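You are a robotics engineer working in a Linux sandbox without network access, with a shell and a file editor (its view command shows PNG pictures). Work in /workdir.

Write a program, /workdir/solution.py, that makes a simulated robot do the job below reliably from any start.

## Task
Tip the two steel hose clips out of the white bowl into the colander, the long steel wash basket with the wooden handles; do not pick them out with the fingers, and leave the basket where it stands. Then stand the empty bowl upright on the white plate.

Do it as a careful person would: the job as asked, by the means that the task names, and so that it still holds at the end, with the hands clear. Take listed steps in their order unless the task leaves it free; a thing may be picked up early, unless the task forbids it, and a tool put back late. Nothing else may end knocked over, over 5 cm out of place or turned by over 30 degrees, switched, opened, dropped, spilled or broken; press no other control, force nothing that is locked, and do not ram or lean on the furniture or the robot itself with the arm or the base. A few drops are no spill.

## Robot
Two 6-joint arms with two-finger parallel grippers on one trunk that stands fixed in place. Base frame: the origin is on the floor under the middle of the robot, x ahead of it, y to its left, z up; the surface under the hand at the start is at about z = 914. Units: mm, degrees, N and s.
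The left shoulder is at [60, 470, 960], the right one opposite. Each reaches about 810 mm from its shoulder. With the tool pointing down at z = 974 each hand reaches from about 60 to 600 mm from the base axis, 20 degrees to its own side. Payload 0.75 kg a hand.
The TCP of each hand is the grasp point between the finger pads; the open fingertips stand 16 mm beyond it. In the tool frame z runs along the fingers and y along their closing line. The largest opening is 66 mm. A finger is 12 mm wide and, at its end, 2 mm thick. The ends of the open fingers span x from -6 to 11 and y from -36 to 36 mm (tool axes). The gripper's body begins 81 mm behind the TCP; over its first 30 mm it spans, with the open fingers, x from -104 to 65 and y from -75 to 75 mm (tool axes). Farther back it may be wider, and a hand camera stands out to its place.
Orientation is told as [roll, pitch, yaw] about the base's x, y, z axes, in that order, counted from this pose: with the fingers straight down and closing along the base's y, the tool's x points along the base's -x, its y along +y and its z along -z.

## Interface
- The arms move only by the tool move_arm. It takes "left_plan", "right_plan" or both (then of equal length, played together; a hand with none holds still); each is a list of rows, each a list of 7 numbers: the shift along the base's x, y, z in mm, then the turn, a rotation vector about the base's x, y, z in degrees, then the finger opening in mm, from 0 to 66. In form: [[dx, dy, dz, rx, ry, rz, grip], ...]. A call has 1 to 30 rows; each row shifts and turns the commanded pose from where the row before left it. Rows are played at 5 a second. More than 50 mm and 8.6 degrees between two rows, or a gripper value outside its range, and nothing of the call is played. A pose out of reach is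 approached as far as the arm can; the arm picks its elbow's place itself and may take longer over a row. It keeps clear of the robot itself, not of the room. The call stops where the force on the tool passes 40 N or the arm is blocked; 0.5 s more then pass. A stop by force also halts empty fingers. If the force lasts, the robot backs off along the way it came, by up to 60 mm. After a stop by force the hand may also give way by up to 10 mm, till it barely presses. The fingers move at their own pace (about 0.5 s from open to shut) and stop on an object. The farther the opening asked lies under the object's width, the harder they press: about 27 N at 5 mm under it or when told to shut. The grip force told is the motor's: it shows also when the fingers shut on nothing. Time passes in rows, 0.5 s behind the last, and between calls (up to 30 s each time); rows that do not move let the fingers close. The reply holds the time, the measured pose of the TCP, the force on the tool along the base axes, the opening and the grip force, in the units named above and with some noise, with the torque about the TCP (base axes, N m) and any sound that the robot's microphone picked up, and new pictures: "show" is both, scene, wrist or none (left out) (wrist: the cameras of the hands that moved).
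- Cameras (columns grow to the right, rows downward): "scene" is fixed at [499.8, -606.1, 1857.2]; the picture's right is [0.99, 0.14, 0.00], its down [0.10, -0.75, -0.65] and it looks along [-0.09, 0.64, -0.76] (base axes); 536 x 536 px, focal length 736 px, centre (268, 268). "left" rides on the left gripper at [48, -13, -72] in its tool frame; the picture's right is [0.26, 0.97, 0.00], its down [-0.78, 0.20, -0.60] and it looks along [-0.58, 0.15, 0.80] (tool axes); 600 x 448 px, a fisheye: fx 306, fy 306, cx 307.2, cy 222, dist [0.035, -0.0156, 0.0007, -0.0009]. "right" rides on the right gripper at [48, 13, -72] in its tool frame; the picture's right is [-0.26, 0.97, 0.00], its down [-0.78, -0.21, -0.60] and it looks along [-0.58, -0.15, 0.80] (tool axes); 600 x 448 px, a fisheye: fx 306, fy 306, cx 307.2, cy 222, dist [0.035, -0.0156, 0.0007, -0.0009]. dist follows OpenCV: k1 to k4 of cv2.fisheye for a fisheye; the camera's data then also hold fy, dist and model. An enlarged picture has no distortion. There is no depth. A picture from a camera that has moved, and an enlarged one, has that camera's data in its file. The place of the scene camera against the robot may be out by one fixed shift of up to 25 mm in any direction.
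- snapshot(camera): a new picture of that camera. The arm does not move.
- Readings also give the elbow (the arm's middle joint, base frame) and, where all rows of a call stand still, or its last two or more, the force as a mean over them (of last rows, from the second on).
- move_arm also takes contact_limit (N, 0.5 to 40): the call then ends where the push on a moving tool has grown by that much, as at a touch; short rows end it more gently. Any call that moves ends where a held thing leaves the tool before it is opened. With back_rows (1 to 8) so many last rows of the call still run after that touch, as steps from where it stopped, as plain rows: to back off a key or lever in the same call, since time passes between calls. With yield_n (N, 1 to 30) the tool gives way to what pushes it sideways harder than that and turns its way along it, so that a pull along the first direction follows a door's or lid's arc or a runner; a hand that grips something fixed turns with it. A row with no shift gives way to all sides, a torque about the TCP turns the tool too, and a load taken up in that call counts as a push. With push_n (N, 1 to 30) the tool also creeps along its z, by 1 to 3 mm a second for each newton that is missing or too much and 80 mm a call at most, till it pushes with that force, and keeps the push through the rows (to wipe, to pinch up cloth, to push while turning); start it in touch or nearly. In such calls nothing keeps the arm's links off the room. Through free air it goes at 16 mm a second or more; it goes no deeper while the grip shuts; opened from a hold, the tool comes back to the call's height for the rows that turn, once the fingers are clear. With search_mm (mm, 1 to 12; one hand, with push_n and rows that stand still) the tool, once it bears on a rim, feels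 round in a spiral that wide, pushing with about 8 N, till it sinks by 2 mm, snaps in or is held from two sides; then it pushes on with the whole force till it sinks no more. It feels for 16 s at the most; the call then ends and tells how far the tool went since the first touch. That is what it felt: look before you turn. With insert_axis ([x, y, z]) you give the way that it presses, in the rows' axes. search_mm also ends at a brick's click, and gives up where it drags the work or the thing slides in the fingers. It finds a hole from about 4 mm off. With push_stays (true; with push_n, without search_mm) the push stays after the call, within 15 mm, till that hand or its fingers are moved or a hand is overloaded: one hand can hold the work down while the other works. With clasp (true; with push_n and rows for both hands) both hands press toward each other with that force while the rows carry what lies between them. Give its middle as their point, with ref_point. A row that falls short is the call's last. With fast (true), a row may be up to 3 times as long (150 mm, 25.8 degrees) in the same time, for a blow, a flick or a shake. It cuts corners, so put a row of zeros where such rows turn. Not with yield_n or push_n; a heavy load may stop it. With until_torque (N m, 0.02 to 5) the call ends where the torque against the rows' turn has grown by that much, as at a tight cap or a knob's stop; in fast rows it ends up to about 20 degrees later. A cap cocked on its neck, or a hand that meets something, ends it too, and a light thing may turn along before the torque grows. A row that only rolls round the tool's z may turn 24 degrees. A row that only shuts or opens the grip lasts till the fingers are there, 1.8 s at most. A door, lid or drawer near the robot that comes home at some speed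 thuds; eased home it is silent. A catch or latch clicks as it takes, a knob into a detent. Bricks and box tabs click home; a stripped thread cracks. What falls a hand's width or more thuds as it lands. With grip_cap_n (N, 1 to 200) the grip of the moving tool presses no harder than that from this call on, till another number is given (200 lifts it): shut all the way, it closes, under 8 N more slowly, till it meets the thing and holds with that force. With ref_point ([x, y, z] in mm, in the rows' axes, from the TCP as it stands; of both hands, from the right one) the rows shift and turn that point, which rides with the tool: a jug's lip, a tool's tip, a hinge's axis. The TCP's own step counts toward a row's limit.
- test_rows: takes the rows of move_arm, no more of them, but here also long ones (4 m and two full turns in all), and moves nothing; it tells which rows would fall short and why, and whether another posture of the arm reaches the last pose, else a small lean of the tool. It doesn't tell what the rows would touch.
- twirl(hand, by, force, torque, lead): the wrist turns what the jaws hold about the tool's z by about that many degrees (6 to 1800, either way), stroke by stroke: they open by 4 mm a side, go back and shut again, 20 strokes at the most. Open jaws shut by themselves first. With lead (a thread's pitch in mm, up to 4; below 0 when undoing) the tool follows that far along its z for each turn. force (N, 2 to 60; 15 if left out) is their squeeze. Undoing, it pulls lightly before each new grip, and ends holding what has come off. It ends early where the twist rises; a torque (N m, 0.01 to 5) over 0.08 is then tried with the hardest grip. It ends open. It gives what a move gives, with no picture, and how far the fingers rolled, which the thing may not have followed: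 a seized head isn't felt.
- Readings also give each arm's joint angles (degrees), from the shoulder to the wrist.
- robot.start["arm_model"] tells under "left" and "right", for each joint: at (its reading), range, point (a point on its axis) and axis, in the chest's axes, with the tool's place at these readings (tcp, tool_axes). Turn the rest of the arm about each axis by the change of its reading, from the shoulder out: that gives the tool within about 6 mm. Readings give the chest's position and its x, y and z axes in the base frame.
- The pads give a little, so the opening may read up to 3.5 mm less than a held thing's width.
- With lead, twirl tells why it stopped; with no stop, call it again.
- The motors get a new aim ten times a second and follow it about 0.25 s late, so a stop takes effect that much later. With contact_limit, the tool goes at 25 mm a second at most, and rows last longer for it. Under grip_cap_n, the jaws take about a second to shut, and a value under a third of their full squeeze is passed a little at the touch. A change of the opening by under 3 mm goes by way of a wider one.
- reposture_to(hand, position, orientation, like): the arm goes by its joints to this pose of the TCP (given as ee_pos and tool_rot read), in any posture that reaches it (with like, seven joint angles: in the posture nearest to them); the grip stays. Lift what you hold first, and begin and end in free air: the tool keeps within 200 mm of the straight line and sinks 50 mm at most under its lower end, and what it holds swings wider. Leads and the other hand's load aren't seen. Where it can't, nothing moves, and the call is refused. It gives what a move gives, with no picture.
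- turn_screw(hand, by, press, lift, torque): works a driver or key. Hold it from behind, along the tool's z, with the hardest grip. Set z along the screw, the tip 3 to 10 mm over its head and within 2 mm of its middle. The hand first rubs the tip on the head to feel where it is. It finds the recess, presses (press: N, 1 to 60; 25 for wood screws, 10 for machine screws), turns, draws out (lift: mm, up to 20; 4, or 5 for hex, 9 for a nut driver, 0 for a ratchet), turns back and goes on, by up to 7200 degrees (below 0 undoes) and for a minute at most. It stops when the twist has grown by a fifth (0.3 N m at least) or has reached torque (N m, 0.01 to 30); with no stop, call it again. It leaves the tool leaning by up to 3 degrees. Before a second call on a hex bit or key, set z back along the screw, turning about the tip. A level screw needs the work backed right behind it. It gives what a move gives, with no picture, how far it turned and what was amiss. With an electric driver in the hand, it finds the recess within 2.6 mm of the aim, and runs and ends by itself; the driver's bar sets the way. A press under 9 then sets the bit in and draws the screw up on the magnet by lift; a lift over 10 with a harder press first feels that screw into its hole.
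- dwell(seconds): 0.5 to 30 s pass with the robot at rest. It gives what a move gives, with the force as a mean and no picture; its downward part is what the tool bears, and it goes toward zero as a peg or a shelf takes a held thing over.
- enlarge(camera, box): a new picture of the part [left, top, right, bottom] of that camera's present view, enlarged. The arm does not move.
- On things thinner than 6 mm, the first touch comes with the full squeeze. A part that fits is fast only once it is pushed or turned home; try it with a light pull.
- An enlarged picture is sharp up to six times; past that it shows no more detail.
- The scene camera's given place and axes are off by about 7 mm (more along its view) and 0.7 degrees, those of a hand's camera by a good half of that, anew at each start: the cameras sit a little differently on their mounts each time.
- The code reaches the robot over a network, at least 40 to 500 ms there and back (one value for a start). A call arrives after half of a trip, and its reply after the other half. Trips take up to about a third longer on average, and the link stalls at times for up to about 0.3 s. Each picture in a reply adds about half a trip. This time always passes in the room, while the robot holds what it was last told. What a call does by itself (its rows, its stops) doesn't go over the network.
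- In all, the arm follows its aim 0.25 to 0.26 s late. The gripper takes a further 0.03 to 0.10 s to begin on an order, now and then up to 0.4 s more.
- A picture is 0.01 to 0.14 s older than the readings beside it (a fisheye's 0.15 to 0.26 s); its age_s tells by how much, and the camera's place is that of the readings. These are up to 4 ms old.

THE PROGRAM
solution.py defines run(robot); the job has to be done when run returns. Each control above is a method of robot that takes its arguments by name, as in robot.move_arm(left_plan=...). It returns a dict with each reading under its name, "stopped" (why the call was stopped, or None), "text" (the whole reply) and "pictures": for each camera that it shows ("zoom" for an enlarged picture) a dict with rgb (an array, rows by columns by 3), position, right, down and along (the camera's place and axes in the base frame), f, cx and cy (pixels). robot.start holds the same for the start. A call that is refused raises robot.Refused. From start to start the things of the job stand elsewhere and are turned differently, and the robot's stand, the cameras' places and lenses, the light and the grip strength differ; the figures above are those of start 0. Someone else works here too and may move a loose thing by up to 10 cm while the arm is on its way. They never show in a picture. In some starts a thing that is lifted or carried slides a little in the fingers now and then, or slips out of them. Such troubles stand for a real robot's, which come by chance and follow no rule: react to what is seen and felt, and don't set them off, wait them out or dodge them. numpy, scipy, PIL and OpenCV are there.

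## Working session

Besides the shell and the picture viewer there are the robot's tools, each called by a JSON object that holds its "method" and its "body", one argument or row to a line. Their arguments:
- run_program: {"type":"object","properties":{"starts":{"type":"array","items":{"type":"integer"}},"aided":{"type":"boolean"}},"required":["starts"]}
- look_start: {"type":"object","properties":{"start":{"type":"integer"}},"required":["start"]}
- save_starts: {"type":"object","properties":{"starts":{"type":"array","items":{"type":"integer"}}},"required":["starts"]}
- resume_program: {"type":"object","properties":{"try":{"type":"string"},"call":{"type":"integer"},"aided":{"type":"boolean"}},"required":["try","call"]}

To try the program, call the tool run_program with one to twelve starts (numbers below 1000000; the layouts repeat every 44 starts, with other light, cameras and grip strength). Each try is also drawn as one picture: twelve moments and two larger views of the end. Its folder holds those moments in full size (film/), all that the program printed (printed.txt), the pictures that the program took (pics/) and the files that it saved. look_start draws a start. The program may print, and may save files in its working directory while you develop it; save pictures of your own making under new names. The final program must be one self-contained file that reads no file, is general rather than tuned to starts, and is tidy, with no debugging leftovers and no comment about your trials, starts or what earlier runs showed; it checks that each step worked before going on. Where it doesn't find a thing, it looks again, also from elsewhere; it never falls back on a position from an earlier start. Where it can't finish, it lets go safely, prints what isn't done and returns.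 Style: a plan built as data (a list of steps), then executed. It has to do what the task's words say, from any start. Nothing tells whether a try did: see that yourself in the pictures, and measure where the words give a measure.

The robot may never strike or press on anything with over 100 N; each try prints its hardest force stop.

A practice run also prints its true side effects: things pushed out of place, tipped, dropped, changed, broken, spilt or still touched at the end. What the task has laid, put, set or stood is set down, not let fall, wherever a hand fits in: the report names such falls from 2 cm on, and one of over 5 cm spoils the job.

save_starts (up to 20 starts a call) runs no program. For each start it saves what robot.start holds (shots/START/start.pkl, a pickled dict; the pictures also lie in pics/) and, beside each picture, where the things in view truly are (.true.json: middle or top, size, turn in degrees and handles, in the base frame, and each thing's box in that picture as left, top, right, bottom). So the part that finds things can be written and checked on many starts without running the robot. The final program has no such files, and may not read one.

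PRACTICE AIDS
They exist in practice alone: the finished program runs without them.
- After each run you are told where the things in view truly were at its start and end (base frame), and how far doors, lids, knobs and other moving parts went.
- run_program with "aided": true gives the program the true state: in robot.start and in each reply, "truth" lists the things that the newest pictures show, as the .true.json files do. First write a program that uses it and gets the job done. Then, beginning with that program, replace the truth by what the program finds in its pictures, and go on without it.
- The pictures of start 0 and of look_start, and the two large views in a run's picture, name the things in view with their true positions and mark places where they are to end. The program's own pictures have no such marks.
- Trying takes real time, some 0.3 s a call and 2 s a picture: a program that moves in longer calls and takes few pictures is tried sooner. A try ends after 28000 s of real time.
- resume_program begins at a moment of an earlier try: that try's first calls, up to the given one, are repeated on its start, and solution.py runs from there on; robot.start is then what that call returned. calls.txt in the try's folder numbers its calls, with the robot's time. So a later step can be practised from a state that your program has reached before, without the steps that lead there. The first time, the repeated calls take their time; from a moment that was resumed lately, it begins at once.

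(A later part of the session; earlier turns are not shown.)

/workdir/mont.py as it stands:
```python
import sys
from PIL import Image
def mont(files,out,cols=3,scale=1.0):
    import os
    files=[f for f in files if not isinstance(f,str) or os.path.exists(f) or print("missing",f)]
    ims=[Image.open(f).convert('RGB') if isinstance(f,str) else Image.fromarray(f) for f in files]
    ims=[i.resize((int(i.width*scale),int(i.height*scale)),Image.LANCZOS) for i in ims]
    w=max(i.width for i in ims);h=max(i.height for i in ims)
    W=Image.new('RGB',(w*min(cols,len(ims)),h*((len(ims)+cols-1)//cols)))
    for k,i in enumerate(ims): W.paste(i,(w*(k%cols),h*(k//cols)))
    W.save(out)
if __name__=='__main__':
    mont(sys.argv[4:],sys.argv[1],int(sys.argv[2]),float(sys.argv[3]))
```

View /workdir/m020.png

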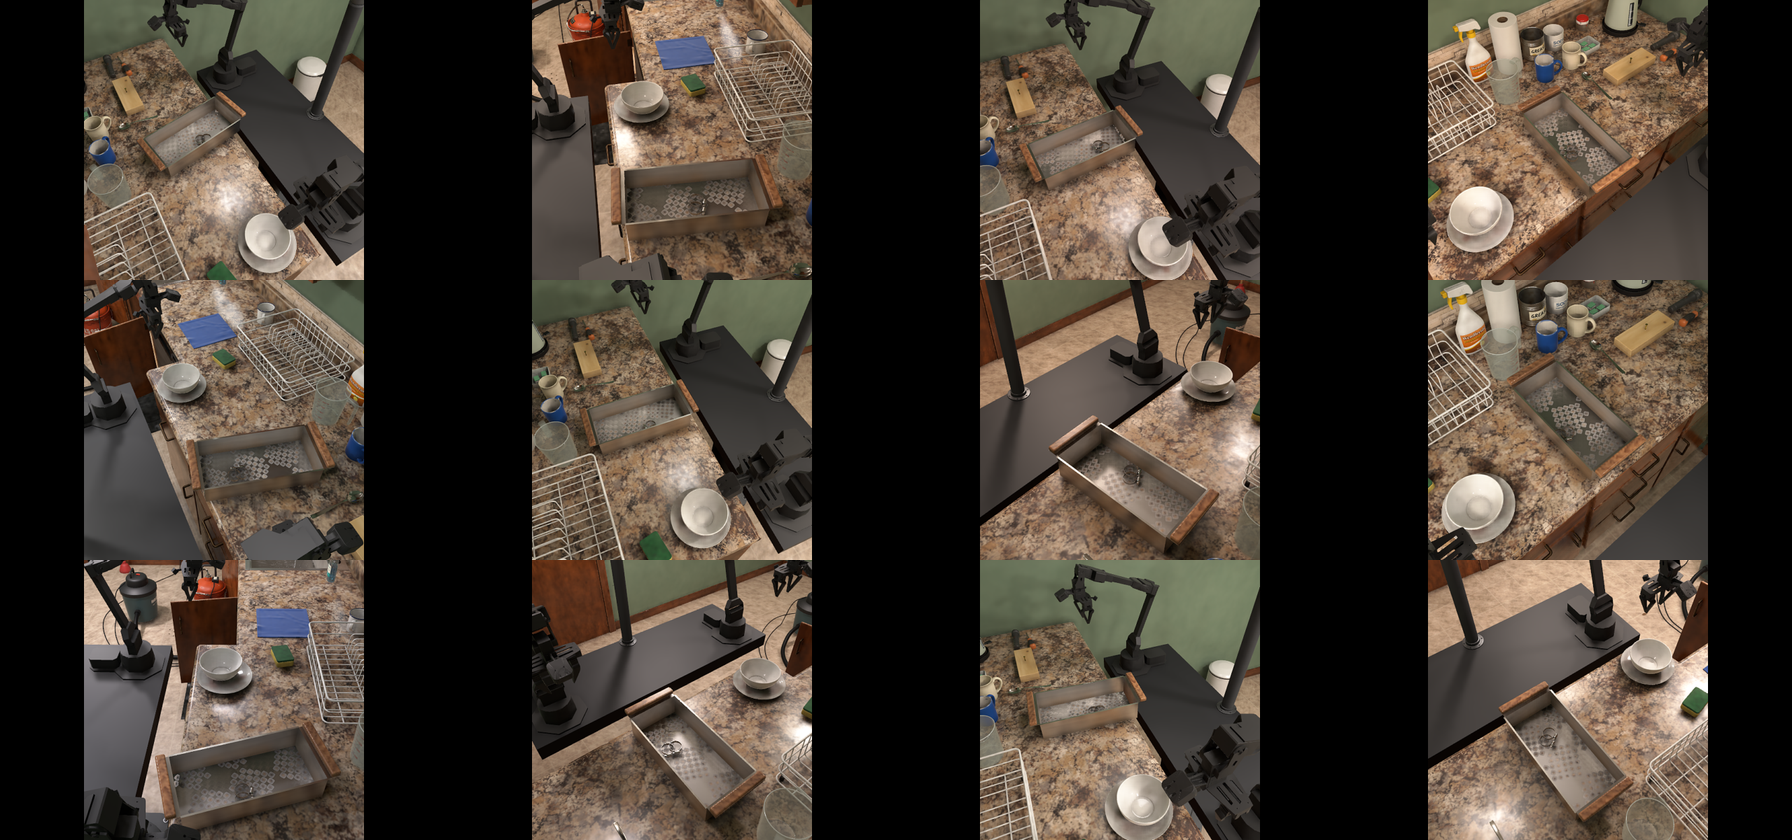

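{"method": "run_program", "body": {
  "starts": [32,33,34,35,36,37,38,39,40,41,42,43]
}}

```text
start 32: the program ran to its end; ended at 100 s after 50 calls; force stops 0; side effects: none; picture: runs/021_start32/film.png
truly, at the start (base frame, mm): cereal bowl middle [470.0, 150.0, 948.0], turned -90.0 degrees; colander middle [470.0, -30.0, 963.0], turned 0.0 degrees; hose clip middle [468.0, 137.0, 930.0], turned -89.0 degrees; hose clip middle [472.0, 163.0, 930.0], turned -89.0 degrees; plate top [325.0, 349.0, 920.0], turned 178.0 degrees; side plate middle [325.0, 349.0, 924.0], turned 178.0 degrees; wood screw middle [595.0, -500.0, 968.0], slid to 0.0 (shut 0.0, open 24.0); sponge middle [585.0, 460.0, 930.0]; timber cleat middle [595.0, -500.0, 933.0], turned -90.0 degrees; cross screwdriver middle [545.0, -750.0, 929.0], turned -86.0 degrees; spoon middle [605.0, -315.0, 923.0], turned -2.0 degrees
truly, at the end (base frame, mm): cereal bowl middle [319.0, 348.0, 954.0], turned -120.0 degrees; colander middle [470.0, -30.0, 963.0], turned 0.0 degrees; hose clip middle [482.0, -8.0, 923.0], turned -31.0 degrees; hose clip middle [457.0, 2.0, 923.0], turned -31.0 degrees; plate top [325.0, 349.0, 920.0], turned 178.0 degrees; side plate middle [325.0, 349.0, 924.0], turned 178.0 degrees; wood screw middle [595.0, -500.0, 968.0], slid to 0.0 (shut 0.0, open 24.0); sponge middle [585.0, 460.0, 930.0]; timber cleat middle [595.0, -500.0, 933.0], turned -90.0 degrees; cross screwdriver middle [545.0, -750.0, 929.0], turned -86.0 degrees; spoon middle [605.0, -315.0, 923.0], turned -2.0 degrees
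truly, parts that move: wood screw slides from 0 (shut) to 24 (open) mm: 0 at the start, 0 to 0 on the way, 0 at the end; tool drawer slides from 0 (shut) to 380 (open) mm: 0 at the start, 0 to 0 on the way, 0 at the end
Done.

start 33: the program ran to its end; ended at 92 s after 51 calls; force stops 0; side effects: none; picture: runs/021_start33/film.png
truly, at the start (base frame, mm): cereal bowl middle [520.0, 150.0, 948.0], turned -90.0 degrees; colander middle [478.0, -75.0, 963.0], turned 11.0 degrees; hose clip middle [518.0, 137.0, 930.0], turned -89.0 degrees; hose clip middle [522.0, 163.0, 930.0], turned -89.0 degrees; plate top [447.0, 457.0, 920.0], turned 84.0 degrees; side plate middle [447.0, 457.0, 924.0], turned 84.0 degrees; wood screw middle [645.0, -500.0, 968.0], slid to 0.0 (shut 0.0, open 24.0); sponge middle [635.0, 460.0, 930.0]; timber cleat middle [645.0, -500.0, 933.0], turned -90.0 degrees
truly, at the end (base frame, mm): cereal bowl middle [444.0, 449.0, 954.0], turned -85.0 degrees; colander middle [478.0, -75.0, 963.0], turned 11.0 degrees; hose clip middle [395.0, -76.0, 923.0], turned -61.0 degrees; hose clip middle [379.0, -55.0, 923.0], turned -61.0 degrees; plate top [447.0, 457.0, 920.0], turned 84.0 degrees; side plate middle [447.0, 457.0, 924.0], turned 84.0 degrees; wood screw middle [645.0, -500.0, 968.0], slid to 0.0 (shut 0.0, open 24.0); sponge middle [635.0, 460.0, 930.0]; timber cleat middle [645.0, -500.0, 933.0], turned -90.0 degrees
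truly, parts that move: wood screw slides from 0 (shut) to 24 (open) mm: 0 at the start, 0 to 0 on the way, 0 at the end; cloth drawer slides from 0 (shut) to 380 (open) mm: 0 at the start, 0 to 0 on the way, 0 at the end; tool drawer slides from 0 (shut) to 380 (open) mm: 0 at the start, 0 to 0 on the way, 0 at the end; dishwasher start button slides from 0 (shut) to 3 (open) mm: -0 at the start, -0 to -0 on the way, -0 at the end
Done.

start 34: the program ran to its end; ended at 101 s after 52 calls; force stops 0; side effects: none; picture: runs/021_start34/film.png
truly, at the start (base frame, mm): cereal bowl middle [470.0, 150.0, 948.0], turned -90.0 degrees; colander middle [470.0, -30.0, 963.0], turned 0.0 degrees; hose clip middle [468.0, 137.0, 930.0], turned -89.0 degrees; hose clip middle [472.0, 163.0, 930.0], turned -89.0 degrees; plate top [375.0, 393.0, 920.0], turned -160.0 degrees; side plate middle [375.0, 393.0, 924.0], turned -160.0 degrees; wood screw middle [595.0, -500.0, 968.0], slid to 0.0 (shut 0.0, open 24.0); sponge middle [585.0, 460.0, 930.0]; timber cleat middle [595.0, -500.0, 933.0], turned -90.0 degrees; cross screwdriver middle [545.0, -750.0, 929.0], turned -86.0 degrees; spoon middle [605.0, -315.0, 923.0], turned -2.0 degrees
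truly, at the end (base frame, mm): cereal bowl middle [367.0, 397.0, 954.0], turned -102.0 degrees; colander middle [470.0, -30.0, 963.0], turned 0.0 degrees; hose clip middle [396.0, -12.0, 923.0], turned -42.0 degrees; hose clip middle [374.0, 2.0, 923.0], turned -42.0 degrees; plate top [375.0, 393.0, 920.0], turned -160.0 degrees; side plate middle [375.0, 393.0, 924.0], turned -160.0 degrees; wood screw middle [595.0, -500.0, 968.0], slid to 0.0 (shut 0.0, open 24.0); sponge middle [585.0, 460.0, 930.0]; timber cleat middle [595.0, -500.0, 933.0], turned -90.0 degrees; cross screwdriver middle [545.0, -750.0, 929.0], turned -86.0 degrees; spoon middle [605.0, -315.0, 923.0], turned -2.0 degrees
truly, parts that move: wood screw slides from 0 (shut) to 24 (open) mm: 0 at the start, 0 to 0 on the way, 0 at the end; cloth drawer slides from 0 (shut) to 380 (open) mm: 0 at the start, 0 to 0 on the way, 0 at the end; tool drawer slides from 0 (shut) to 380 (open) mm: 0 at the start, 0 to 0 on the way, 0 at the end; dishwasher start button slides from 0 (shut) to 3 (open) mm: -0 at the start, -0 to -0 on the way, -0 at the end
Done.

start 35: the program ran to its end; ended at 100 s after 51 calls; force stops 0; side effects: none; picture: runs/021_start35/film.png
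truly, at the start (base frame, mm): cereal bowl middle [470.0, 150.0, 948.0], turned -90.0 degrees; colander middle [453.0, -88.0, 963.0], turned 176.0 degrees; hose clip middle [468.0, 137.0, 930.0], turned -89.0 degrees; hose clip middle [472.0, 163.0, 930.0], turned -89.0 degrees; plate top [391.0, 427.0, 920.0], turned -1.0 degrees; side plate middle [391.0, 427.0, 924.0], turned -1.0 degrees; wood screw middle [595.0, -500.0, 968.0], slid to 0.0 (shut 0.0, open 24.0); sponge middle [585.0, 460.0, 930.0]; timber cleat middle [595.0, -500.0, 933.0], turned -90.0 degrees; cross screwdriver middle [545.0, -750.0, 929.0], turned -86.0 degrees; spoon middle [605.0, -315.0, 923.0], turned -2.0 degrees
truly, at the end (base frame, mm): cereal bowl middle [382.0, 431.0, 954.0], turned -96.0 degrees; colander middle [453.0, -88.0, 963.0], turned 176.0 degrees; hose clip middle [383.0, -80.0, 923.0], turned -47.0 degrees; hose clip middle [362.0, -63.0, 923.0], turned -47.0 degrees; plate top [391.0, 427.0, 920.0], turned -1.0 degrees; side plate middle [391.0, 427.0, 924.0], turned -1.0 degrees; wood screw middle [595.0, -500.0, 968.0], slid to 0.0 (shut 0.0, open 24.0); sponge middle [585.0, 460.0, 930.0]; timber cleat middle [595.0, -500.0, 933.0], turned -90.0 degrees; cross screwdriver middle [545.0, -750.0, 929.0], turned -86.0 degrees; spoon middle [605.0, -315.0, 923.0], turned -2.0 degrees
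truly, parts that move: wood screw slides from 0 (shut) to 24 (open) mm: 0 at the start, 0 to 0 on the way, 0 at the end; cloth drawer slides from 0 (shut) to 380 (open) mm: 0 at the start, 0 to 0 on the way, 0 at the end; tool drawer slides from 0 (shut) to 380 (open) mm: 0 at the start, 0 to 0 on the way, 0 at the end; dishwasher start button slides from 0 (shut) to 3 (open) mm: -0 at the start, -0 to -0 on the way, -0 at the end
Done.

start 36: the program ran to its end; ended at 93 s after 55 calls; force stops 0; side effects: none; picture: runs/021_start36/film.png
truly, at the start (base frame, mm): cereal bowl middle [470.0, 150.0, 948.0], turned -90.0 degrees; colander middle [453.0, -84.0, 963.0], turned 165.0 degrees; hose clip middle [468.0, 137.0, 930.0], turned -89.0 degrees; hose clip middle [472.0, 163.0, 930.0], turned -89.0 degrees; plate top [384.0, 373.0, 920.0], turned 163.0 degrees; side plate middle [384.0, 373.0, 924.0], turned 163.0 degrees; wood screw middle [595.0, -500.0, 968.0], slid to 0.0 (shut 0.0, open 24.0); sponge middle [585.0, 460.0, 930.0]; timber cleat middle [595.0, -500.0, 933.0], turned -90.0 degrees; cross screwdriver middle [545.0, -750.0, 929.0], turned -86.0 degrees; spoon middle [605.0, -315.0, 923.0], turned -2.0 degrees
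truly, at the end (base frame, mm): cereal bowl middle [387.0, 374.0, 954.0], turned -105.0 degrees; colander middle [453.0, -84.0, 963.0], turned 165.0 degrees; hose clip middle [405.0, -64.0, 923.0], turned -6.0 degrees; hose clip middle [378.0, -65.0, 923.0], turned -6.0 degrees; plate top [384.0, 373.0, 920.0], turned 163.0 degrees; side plate middle [384.0, 373.0, 924.0], turned 163.0 degrees; wood screw middle [595.0, -500.0, 968.0], slid to 0.0 (shut 0.0, open 24.0); sponge middle [585.0, 460.0, 930.0]; timber cleat middle [595.0, -500.0, 933.0], turned -90.0 degrees; cross screwdriver middle [545.0, -750.0, 929.0], turned -86.0 degrees; spoon middle [605.0, -315.0, 923.0], turned -2.0 degrees
truly, parts that move: wood screw slides from 0 (shut) to 24 (open) mm: 0 at the start, 0 to 0 on the way, 0 at the end; cloth drawer slides from 0 (shut) to 380 (open) mm: 0 at the start, 0 to 0 on the way, 0 at the end; tool drawer slides from 0 (shut) to 380 (open) mm: 0 at the start, 0 to 0 on the way, 0 at the end
Done.

start 37: the program ran to its end; ended at 208 s after 119 calls; force stops 0; side effects: none; picture: runs/021_start37/film.png
truly, at the start (base frame, mm): cereal bowl middle [520.0, 150.0, 948.0], turned -90.0 degrees; colander middle [491.0, -141.0, 963.0], turned 180.0 degrees; hose clip middle [518.0, 137.0, 930.0], turned -89.0 degrees; hose clip middle [522.0, 163.0, 930.0], turned -89.0 degrees; plate top [455.0, 411.0, 920.0], turned -86.0 degrees; side plate middle [455.0, 411.0, 924.0], turned -86.0 degrees; wood screw middle [645.0, -500.0, 968.0], slid to 0.0 (shut 0.0, open 24.0); sponge middle [635.0, 460.0, 930.0]; timber cleat middle [645.0, -500.0, 933.0], turned -90.0 degrees
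truly, at the end (base frame, mm): cereal bowl middle [439.0, 405.0, 954.0], turned -53.0 degrees; colander middle [491.0, -141.0, 963.0], turned 180.0 degrees; hose clip middle [432.0, -142.0, 923.0], turned -1.0 degrees; hose clip middle [405.0, -145.0, 923.0], turned -1.0 degrees; plate top [455.0, 411.0, 920.0], turned -86.0 degrees; side plate middle [455.0, 411.0, 924.0], turned -86.0 degrees; wood screw middle [645.0, -500.0, 968.0], slid to 0.0 (shut 0.0, open 24.0); sponge middle [635.0, 460.0, 930.0]; timber cleat middle [645.0, -500.0, 933.0], turned -90.0 degrees
truly, parts that move: wood screw slides from 0 (shut) to 24 (open) mm: 0 at the start, 0 to 0 on the way, 0 at the end; cloth drawer slides from 0 (shut) to 380 (open) mm: 0 at the start, 0 to 0 on the way, 0 at the end; tool drawer slides from 0 (shut) to 380 (open) mm: 0 at the start, 0 to 0 on the way, 0 at the end; dishwasher start button slides from 0 (shut) to 3 (open) mm: -0 at the start, -0 to -0 on the way, -0 at the end
Done.

start 38: the program ran to its end; ended at 139 s after 83 calls; force stops 0; side effects: none; picture: runs/021_start38/film.png
truly, at the start (base frame, mm): cereal bowl middle [520.0, 0.0, 948.0], turned -90.0 degrees; colander middle [512.0, -213.0, 963.0], turned -4.0 degrees; hose clip middle [518.0, -13.0, 930.0], turned -89.0 degrees; hose clip middle [522.0, 13.0, 930.0], turned -89.0 degrees; plate top [413.0, 204.0, 920.0], turned 5.0 degrees; side plate middle [413.0, 204.0, 924.0], turned 5.0 degrees; wood screw middle [645.0, -650.0, 968.0], slid to 0.0 (shut 0.0, open 24.0); sponge middle [635.0, 310.0, 930.0]; microfibre cloth middle [660.0, 563.0, 917.0], its own corners [[548.0, 675.0, 917.0], [547.0, 452.0, 917.0], [771.0, 450.0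, 918.0], [773.0, 675.0, 918.0]], 100% lying open
truly, at the end (base frame, mm): cereal bowl middle [408.0, 212.0, 954.0], turned -103.0 degrees; colander middle [512.0, -213.0, 963.0], turned -4.0 degrees; hose clip middle [467.0, -253.0, 923.0], turned -122.0 degrees; hose clip middle [478.0, -229.0, 923.0], turned -122.0 degrees; plate top [413.0, 204.0, 920.0], turned 5.0 degrees; side plate middle [413.0, 204.0, 924.0], turned 5.0 degrees; sponge middle [635.0, 310.0, 930.0]; microfibre cloth middle [660.0, 563.0, 917.0], its own corners [[548.0, 675.0, 917.0], [547.0, 452.0, 917.0], [771.0, 450.0, 918.0], [773.0, 675.0, 918.0]], 100% lying open; wood screw middle [645.0, -650.0, 968.0], slid to 0.0 (shut 0.0, open 24.0); dishwasher start button middle [479.0, 525.0, 746.0], slid to -0.0 (shut 0.0, open 3.0)
truly, parts that move: wood screw slides from 0 (shut) to 24 (open) mm: 0 at the start, 0 to 0 on the way, 0 at the end; cloth drawer slides from 0 (shut) to 380 (open) mm: 0 at the start, 0 to 0 on the way, 0 at the end; tool drawer slides from 0 (shut) to 380 (open) mm: 0 at the start, 0 to 0 on the way, 0 at the end; dishwasher start button slides from 0 (shut) to 3 (open) mm: -0 at the start, -0 to -0 on the way, -0 at the end
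Done.

start 39: the program ran to its end; ended at 101 s after 50 calls; force stops 0; side effects: none; picture: runs/021_start39/film.png
truly, at the start (base frame, mm): cereal bowl middle [520.0, 100.0, 948.0], turned -90.0 degrees; colander middle [469.0, -111.0, 963.0], turned 5.0 degrees; hose clip middle [518.0, 87.0, 930.0], turned -89.0 degrees; hose clip middle [522.0, 113.0, 930.0], turned -89.0 degrees; plate top [426.0, 369.0, 920.0], turned -75.0 degrees; side plate middle [426.0, 369.0, 924.0], turned -75.0 degrees; wood screw middle [645.0, -550.0, 968.0], slid to 0.0 (shut 0.0, open 24.0); sponge middle [635.0, 410.0, 930.0]; timber cleat middle [645.0, -550.0, 933.0], turned -90.0 degrees
truly, at the end (base frame, mm): cereal bowl middle [418.0, 356.0, 954.0], turned -101.0 degrees; colander middle [469.0, -111.0, 963.0], turned 5.0 degrees; hose clip middle [429.0, -113.0, 923.0], turned 0.0 degrees; hose clip middle [403.0, -117.0, 923.0], turned 0.0 degrees; plate top [426.0, 369.0, 920.0], turned -75.0 degrees; side plate middle [426.0, 369.0, 924.0], turned -75.0 degrees; wood screw middle [645.0, -550.0, 968.0], slid to 0.0 (shut 0.0, open 24.0); sponge middle [635.0, 410.0, 930.0]; timber cleat middle [645.0, -550.0, 933.0], turned -90.0 degrees
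truly, parts that move: wood screw slides from 0 (shut) to 24 (open) mm: 0 at the start, 0 to 0 on the way, 0 at the end; cloth drawer slides from 0 (shut) to 380 (open) mm: 0 at the start, 0 to 0 on the way, 0 at the end; tool drawer slides from 0 (shut) to 380 (open) mm: 0 at the start, 0 to 0 on the way, 0 at the end; dishwasher start button slides from 0 (shut) to 3 (open) mm: -0 at the start, -0 to -0 on the way, -0 at the end
Done.

start 40: the program ran to its end; ended at 99 s after 50 calls; force stops 0; side effects: none; picture: runs/021_start40/film.png
truly, at the start (base frame, mm): cereal bowl middle [520.0, 150.0, 948.0], turned -90.0 degrees; colander middle [529.0, -81.0, 963.0], turned 180.0 degrees; hose clip middle [518.0, 137.0, 930.0], turned -89.0 degrees; hose clip middle [522.0, 163.0, 930.0], turned -89.0 degrees; plate top [410.0, 419.0, 920.0], turned -168.0 degrees; side plate middle [410.0, 419.0, 924.0], turned -168.0 degrees; wood screw middle [645.0, -500.0, 968.0], slid to 0.0 (shut 0.0, open 24.0); sponge middle [635.0, 460.0, 930.0]; timber cleat middle [645.0, -500.0, 933.0], turned -90.0 degrees
truly, at the end (base frame, mm): cereal bowl middle [414.0, 415.0, 954.0], turned -106.0 degrees; colander middle [529.0, -81.0, 963.0], turned 180.0 degrees; hose clip middle [457.0, -52.0, 923.0], turned -1.0 degrees; hose clip middle [431.0, -55.0, 923.0], turned -1.0 degrees; plate top [410.0, 419.0, 920.0], turned -168.0 degrees; side plate middle [410.0, 419.0, 924.0], turned -168.0 degrees; wood screw middle [645.0, -500.0, 968.0], slid to 0.0 (shut 0.0, open 24.0); sponge middle [635.0, 460.0, 930.0]; timber cleat middle [645.0, -500.0, 933.0], turned -90.0 degrees
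truly, parts that move: wood screw slides from 0 (shut) to 24 (open) mm: 0 at the start, 0 to 0 on the way, 0 at the end; cloth drawer slides from 0 (shut) to 380 (open) mm: 0 at the start, 0 to 0 on the way, 0 at the end; tool drawer slides from 0 (shut) to 380 (open) mm: 0 at the start, 0 to 0 on the way, 0 at the end; dishwasher start button slides from 0 (shut) to 3 (open) mm: -0 at the start, -0 to -0 on the way, -0 at the end
Done.

start 41: the program ran to its end; ended at 90 s after 50 calls; force stops 0; side effects: none; picture: runs/021_start41/film.png
truly, at the start (base frame, mm): cereal bowl middle [470.0, 150.0, 948.0], turned -90.0 degrees; colander middle [437.0, -69.0, 963.0], turned 177.0 degrees; hose clip middle [468.0, 137.0, 930.0], turned -89.0 degrees; hose clip middle [472.0, 163.0, 930.0], turned -89.0 degrees; plate top [411.0, 381.0, 920.0], turned 172.0 degrees; side plate middle [411.0, 381.0, 924.0], turned 172.0 degrees; wood screw middle [595.0, -500.0, 968.0], slid to 0.0 (shut 0.0, open 24.0); sponge middle [585.0, 460.0, 930.0]; timber cleat middle [595.0, -500.0, 933.0], turned -90.0 degrees; cross screwdriver middle [545.0, -750.0, 929.0], turned -86.0 degrees; spoon middle [605.0, -315.0, 923.0], turned -2.0 degrees
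truly, at the end (base frame, mm): cereal bowl middle [417.0, 368.0, 954.0], turned -104.0 degrees; colander middle [437.0, -69.0, 963.0], turned 177.0 degrees; hose clip middle [400.0, -79.0, 923.0], turned 3.0 degrees; hose clip middle [374.0, -84.0, 923.0], turned 3.0 degrees; plate top [411.0, 381.0, 920.0], turned 172.0 degrees; side plate middle [411.0, 381.0, 924.0], turned 172.0 degrees; wood screw middle [595.0, -500.0, 968.0], slid to 0.0 (shut 0.0, open 24.0); sponge middle [585.0, 460.0, 930.0]; timber cleat middle [595.0, -500.0, 933.0], turned -90.0 degrees; cross screwdriver middle [545.0, -750.0, 929.0], turned -86.0 degrees; spoon middle [605.0, -315.0, 923.0], turned -2.0 degrees
truly, parts that move: wood screw slides from 0 (shut) to 24 (open) mm: 0 at the start, 0 to 0 on the way, 0 at the end; cloth drawer slides from 0 (shut) to 380 (open) mm: 0 at the start, 0 to 0 on the way, 0 at the end; tool drawer slides from 0 (shut) to 380 (open) mm: 0 at the start, 0 to 0 on the way, 0 at the end
Done.

start 42: the program ran to its end; ended at 99 s after 57 calls; force stops 0; side effects: none; picture: runs/021_start42/film.png
truly, at the start (base frame, mm): cereal bowl middle [470.0, 100.0, 948.0], turned -90.0 degrees; colander middle [454.0, -139.0, 963.0], turned -5.0 degrees; hose clip middle [468.0, 87.0, 930.0], turned -89.0 degrees; hose clip middle [472.0, 113.0, 930.0], turned -89.0 degrees; plate top [415.0, 323.0, 920.0], turned -8.0 degrees; side plate middle [415.0, 323.0, 924.0], turned -8.0 degrees; wood screw middle [595.0, -550.0, 968.0], slid to 0.0 (shut 0.0, open 24.0); sponge middle [585.0, 410.0, 930.0]; timber cleat middle [595.0, -550.0, 933.0], turned -90.0 degrees; spoon middle [605.0, -365.0, 923.0], turned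 -2.0 degrees; microfibre cloth middle [610.0, 663.0, 917.0], its own corners [[498.0, 775.0, 917.0], [497.0, 552.0, 917.0], [721.0, 550.0, 918.0], [723.0, 775.0, 918.0]], 100% lying open
truly, at the end (base frame, mm): cereal bowl middle [409.0, 332.0, 954.0], turned -94.0 degrees; colander middle [454.0, -139.0, 963.0], turned -5.0 degrees; hose clip middle [381.0, -140.0, 923.0], turned -3.0 degrees; hose clip middle [354.0, -143.0, 923.0], turned -3.0 degrees; plate top [415.0, 323.0, 920.0], turned -8.0 degrees; side plate middle [415.0, 323.0, 924.0], turned -8.0 degrees; wood screw middle [595.0, -550.0, 968.0], slid to 0.0 (shut 0.0, open 24.0); sponge middle [585.0, 410.0, 930.0]; timber cleat middle [595.0, -550.0, 933.0], turned -90.0 degrees; spoon middle [605.0, -365.0, 923.0], turned -2.0 degrees; microfibre cloth middle [610.0, 663.0, 917.0], its own corners [[498.0, 775.0, 917.0], [497.0, 552.0, 917.0], [721.0, 550.0, 918.0], [723.0, 775.0, 918.0]], 100% lying open
truly, parts that move: wood screw slides from 0 (shut) to 24 (open) mm: 0 at the start, 0 to 0 on the way, 0 at the end; cloth drawer slides from 0 (shut) to 380 (open) mm: 0 at the start, 0 to 0 on the way, 0 at the end; tool drawer slides from 0 (shut) to 380 (open) mm: 0 at the start, 0 to 0 on the way, 0 at the end
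Done.

start 43: the program ran to its end; ended at 107 s after 50 calls; force stops 0; side effects: none; picture: runs/021_start43/film.png
truly, at the start (base frame, mm): cereal bowl middle [470.0, 150.0, 948.0], turned -90.0 degrees; colander middle [470.0, -30.0, 963.0], turned 0.0 degrees; hose clip middle [468.0, 137.0, 930.0], turned -89.0 degrees; hose clip middle [472.0, 163.0, 930.0], turned -89.0 degrees; plate top [379.0, 367.0, 920.0], turned 21.0 degrees; side plate middle [379.0, 367.0, 924.0], turned 21.0 degrees; wood screw middle [595.0, -500.0, 968.0], slid to 0.0 (shut 0.0, open 24.0); sponge middle [585.0, 460.0, 930.0]; timber cleat middle [595.0, -500.0, 933.0], turned -90.0 degrees; cross screwdriver middle [545.0, -750.0, 929.0], turned -86.0 degrees; spoon middle [605.0, -315.0, 923.0], turned -2.0 degrees
truly, at the end (base frame, mm): cereal bowl middle [381.0, 358.0, 954.0], turned -121.0 degrees; colander middle [470.0, -30.0, 963.0], turned 0.0 degrees; hose clip middle [416.0, 6.0, 944.0], turned -115.0 degrees; hose clip middle [427.0, 31.0, 944.0], turned -115.0 degrees; plate top [379.0, 367.0, 920.0], turned 21.0 degrees; side plate middle [379.0, 367.0, 924.0], turned 21.0 degrees; wood screw middle [595.0, -500.0, 968.0], slid to 0.0 (shut 0.0, open 24.0); sponge middle [585.0, 460.0, 930.0]; timber cleat middle [595.0, -500.0, 933.0], turned -90.0 degrees; cross screwdriver middle [545.0, -750.0, 929.0], turned -86.0 degrees; spoon middle [605.0, -315.0, 923.0], turned -2.0 degrees
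truly, parts that move: wood screw slides from 0 (shut) to 24 (open) mm: 0 at the start, 0 to 0 on the way, 0 at the end; cloth drawer slides from 0 (shut) to 380 (open) mm: 0 at the start, 0 to 0 on the way, 0 at the end; tool drawer slides from 0 (shut) to 380 (open) mm: 0 at the start, 0 to 0 on the way, 0 at the end
Done.
```

View /workdir/runs/021_start43/film.png

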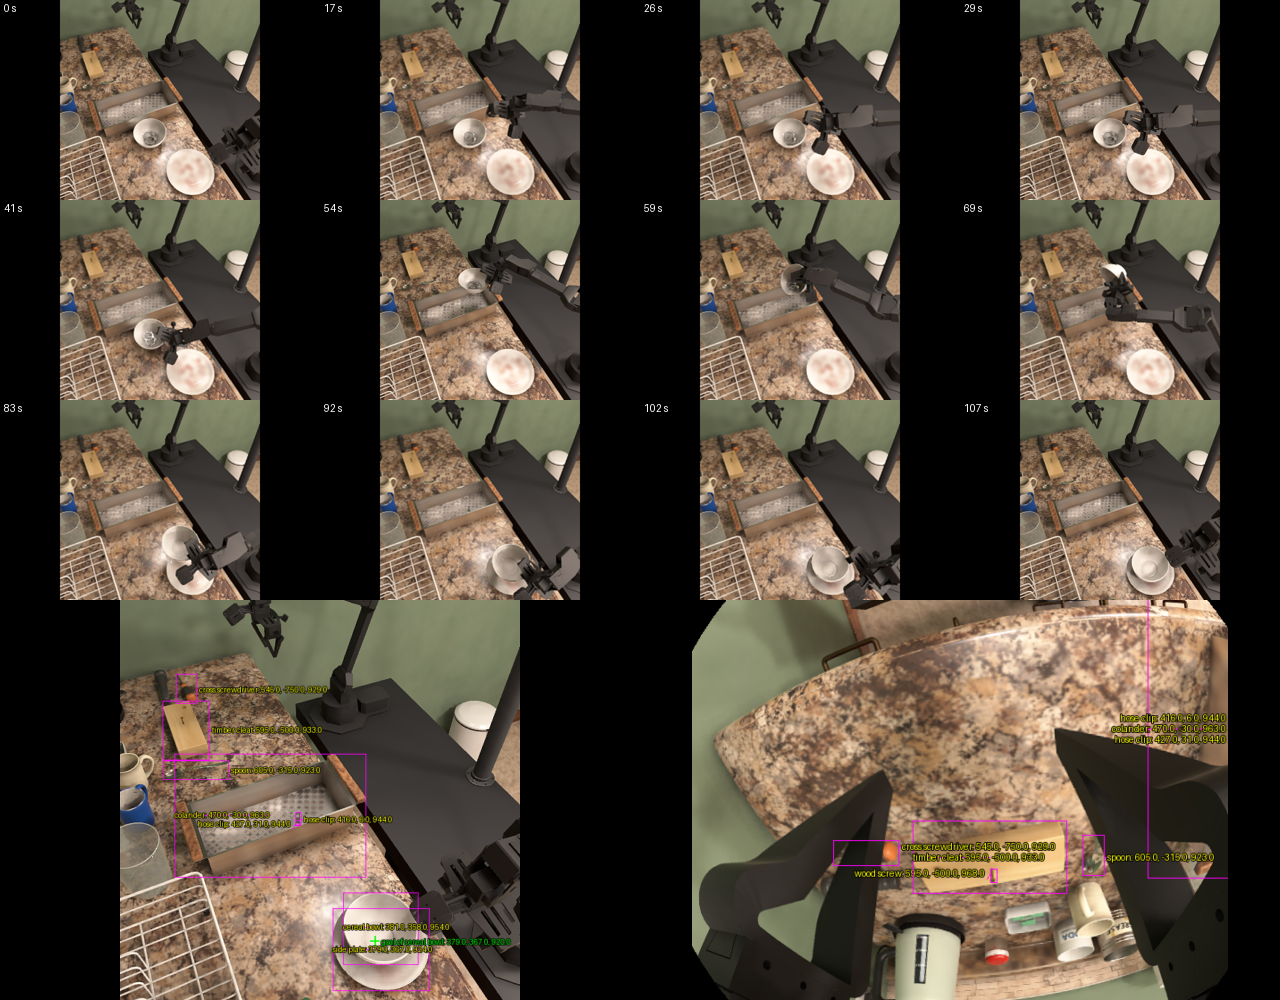

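View /workdir/runs/021_start37/film.png

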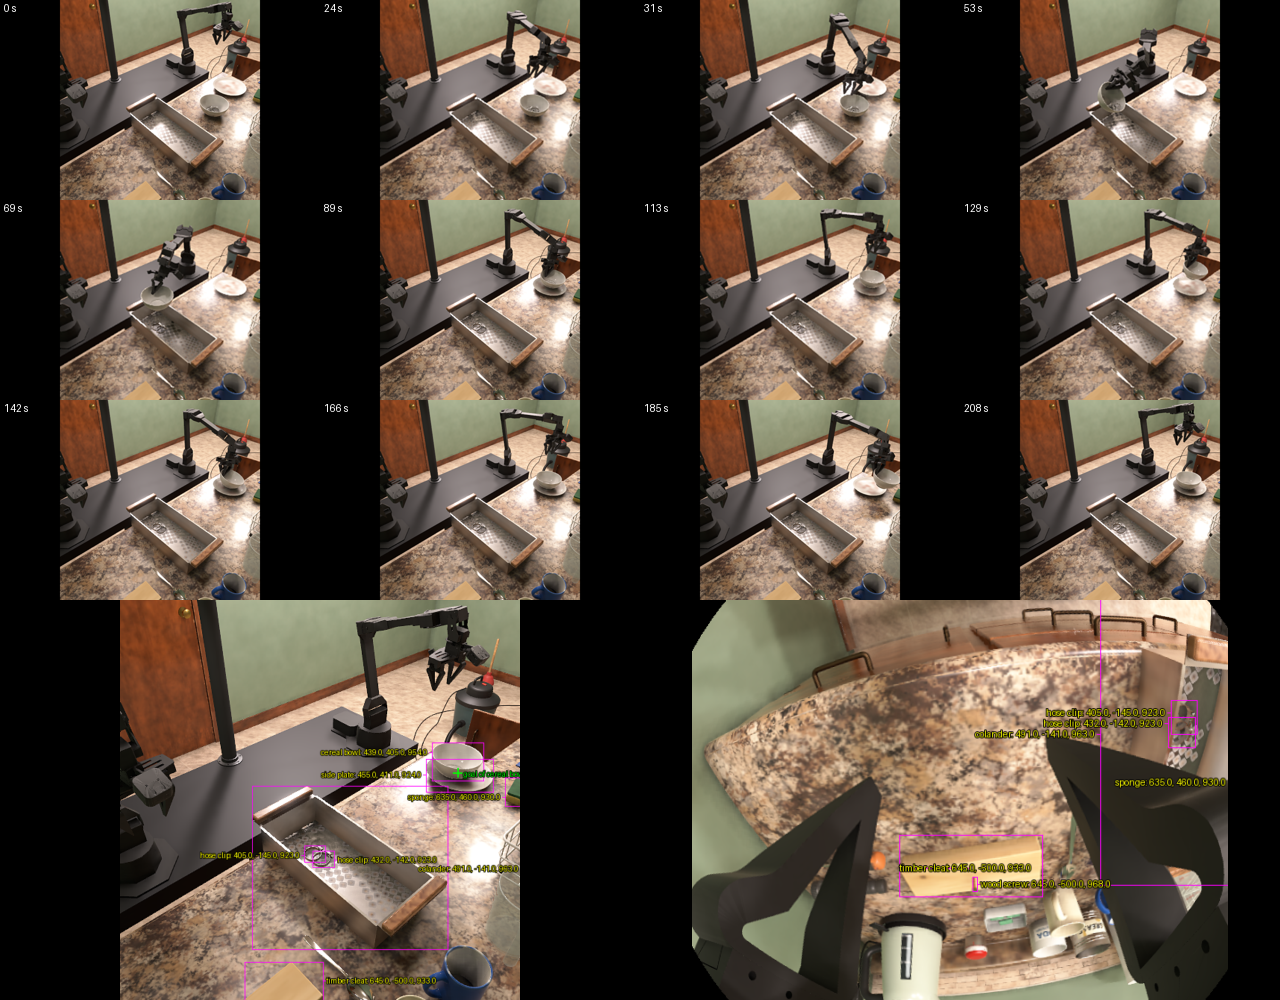

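View /workdir/runs/021_start38/film.png

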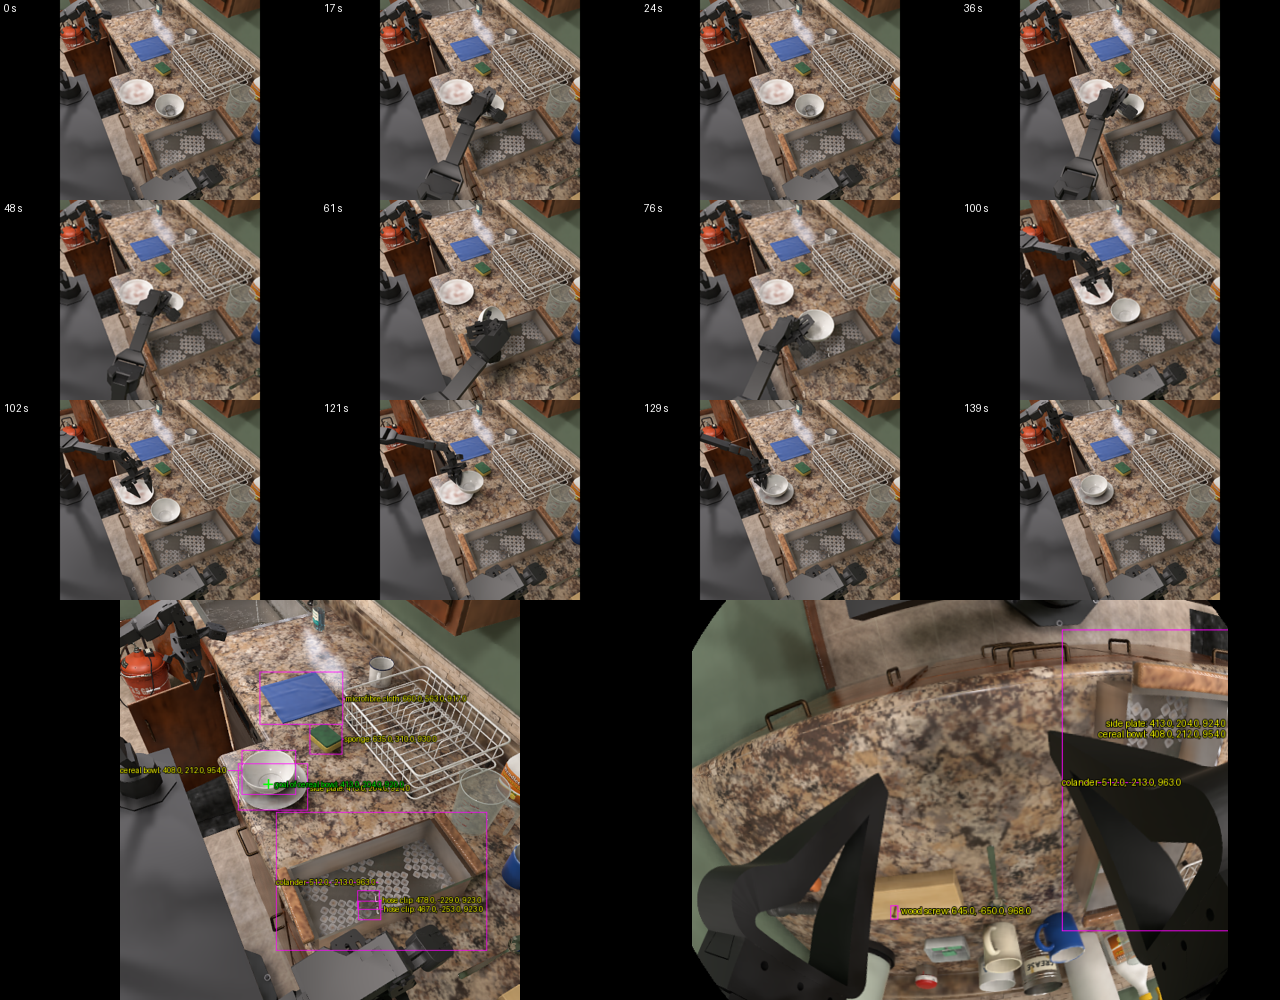

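```bash
cd /workdir && python mont.py m021.png 4 0.7 $(for s in $(seq 32 43); do ls runs/021_start$s/film/11_*.png | head -1; done) && cut -c1-110 runs/021_start37/calls.txt | head -125
```

```text
1 0.2 s snapshot
2 0.6 s enlarge
3 1.1 s enlarge
4 12.5 s move_arm
5 12.8 s snapshot
6 13.4 s snapshot
7 13.8 s enlarge
8 23.6 s move_arm
9 23.8 s snapshot
10 24.3 s snapshot
11 24.6 s enlarge
12 25.0 s snapshot
13 28.5 s move_arm
14 28.7 s snapshot
15 31.0 s move_arm
16 31.3 s snapshot
17 33.5 s move_arm
18 33.8 s snapshot
19 35.5 s move_arm
20 35.7 s snapshot
21 38.7 s move_arm
22 38.9 s snapshot
23 47.0 s move_arm
24 47.2 s snapshot
25 48.2 s snapshot
26 53.2 s move_arm
27 53.4 s snapshot
28 54.5 s snapshot
29 62.2 s move_arm
30 62.4 s snapshot
31 69.0 s move_arm
32 69.2 s snapshot
33 76.6 s move_arm
34 77.9 s move_arm
35 78.2 s snapshot
36 79.0 s snapshot
37 79.3 s enlarge
38 81.9 s move_arm
39 82.2 s snapshot
40 86.0 s move_arm
41 88.7 s move_arm
42 89.0 s snapshot
43 89.3 s enlarge
44 91.0 s move_arm
45 92.7 s move_arm
46 94.7 s move_arm
47 94.9 s snapshot
48 98.4 s move_arm
49 98.7 s snapshot
50 99.3 s enlarge
51 99.9 s enlarge
52 113.3 s move_arm
53 113.5 s snapshot
54 113.9 s snapshot
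55 114.3 s enlarge
56 114.7 s snapshot
57 118.2 s move_arm
58 118.6 s snapshot
59 121.0 s move_arm
60 121.2 s snapshot
61 123.4 s move_arm
62 123.7 s snapshot
63 125.3 s move_arm
64 125.6 s snapshot
65 128.6 s move_arm
66 128.8 s snapshot
67 132.3 s move_arm
68 132.5 s snapshot
69 133.5 s snapshot
70 133.9 s enlarge
71 136.4 s move_arm
72 136.6 s snapshot
73 139.3 s move_arm
74 142.0 s move_arm
75 142.2 s snapshot
76 142.7 s enlarge
77 144.4 s move_arm
78 146.2 s move_arm
79 148.1 s move_arm
80 148.3 s snapshot
81 152.2 s move_arm
82 152.4 s snapshot
83 153.0 s enlarge
84 153.5 s enlarge
85 165.8 s move_arm
86 166.1 s snapshot
87 166.5 s snapshot
88 166.9 s enlarge
89 167.2 s snapshot
90 170.4 s move_arm
91 170.6 s snapshot
92 172.8 s move_arm
93 173.0 s snapshot
94 175.2 s move_arm
95 175.4 s snapshot
96 177.1 s move_arm
97 177.4 s snapshot
98 180.2 s move_arm
99 180.4 s snapshot
100 183.6 s move_arm
101 183.8 s snapshot
102 184.9 s snapshot
103 185.2 s enlarge
104 187.7 s move_arm
105 187.9 s snapshot
106 191.8 s move_arm
107 193.4 s move_arm
108 194.8 s move_arm
109 196.0 s move_arm
110 196.3 s snapshot
111 196.7 s enlarge
112 198.4 s move_arm
113 200.1 s move_arm
114 202.0 s move_arm
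115 202.3 s snapshot
116 206.4 s move_arm
117 206.7 s snapshot
118 207.1 s enlarge
119 207.7 s enlarge
```

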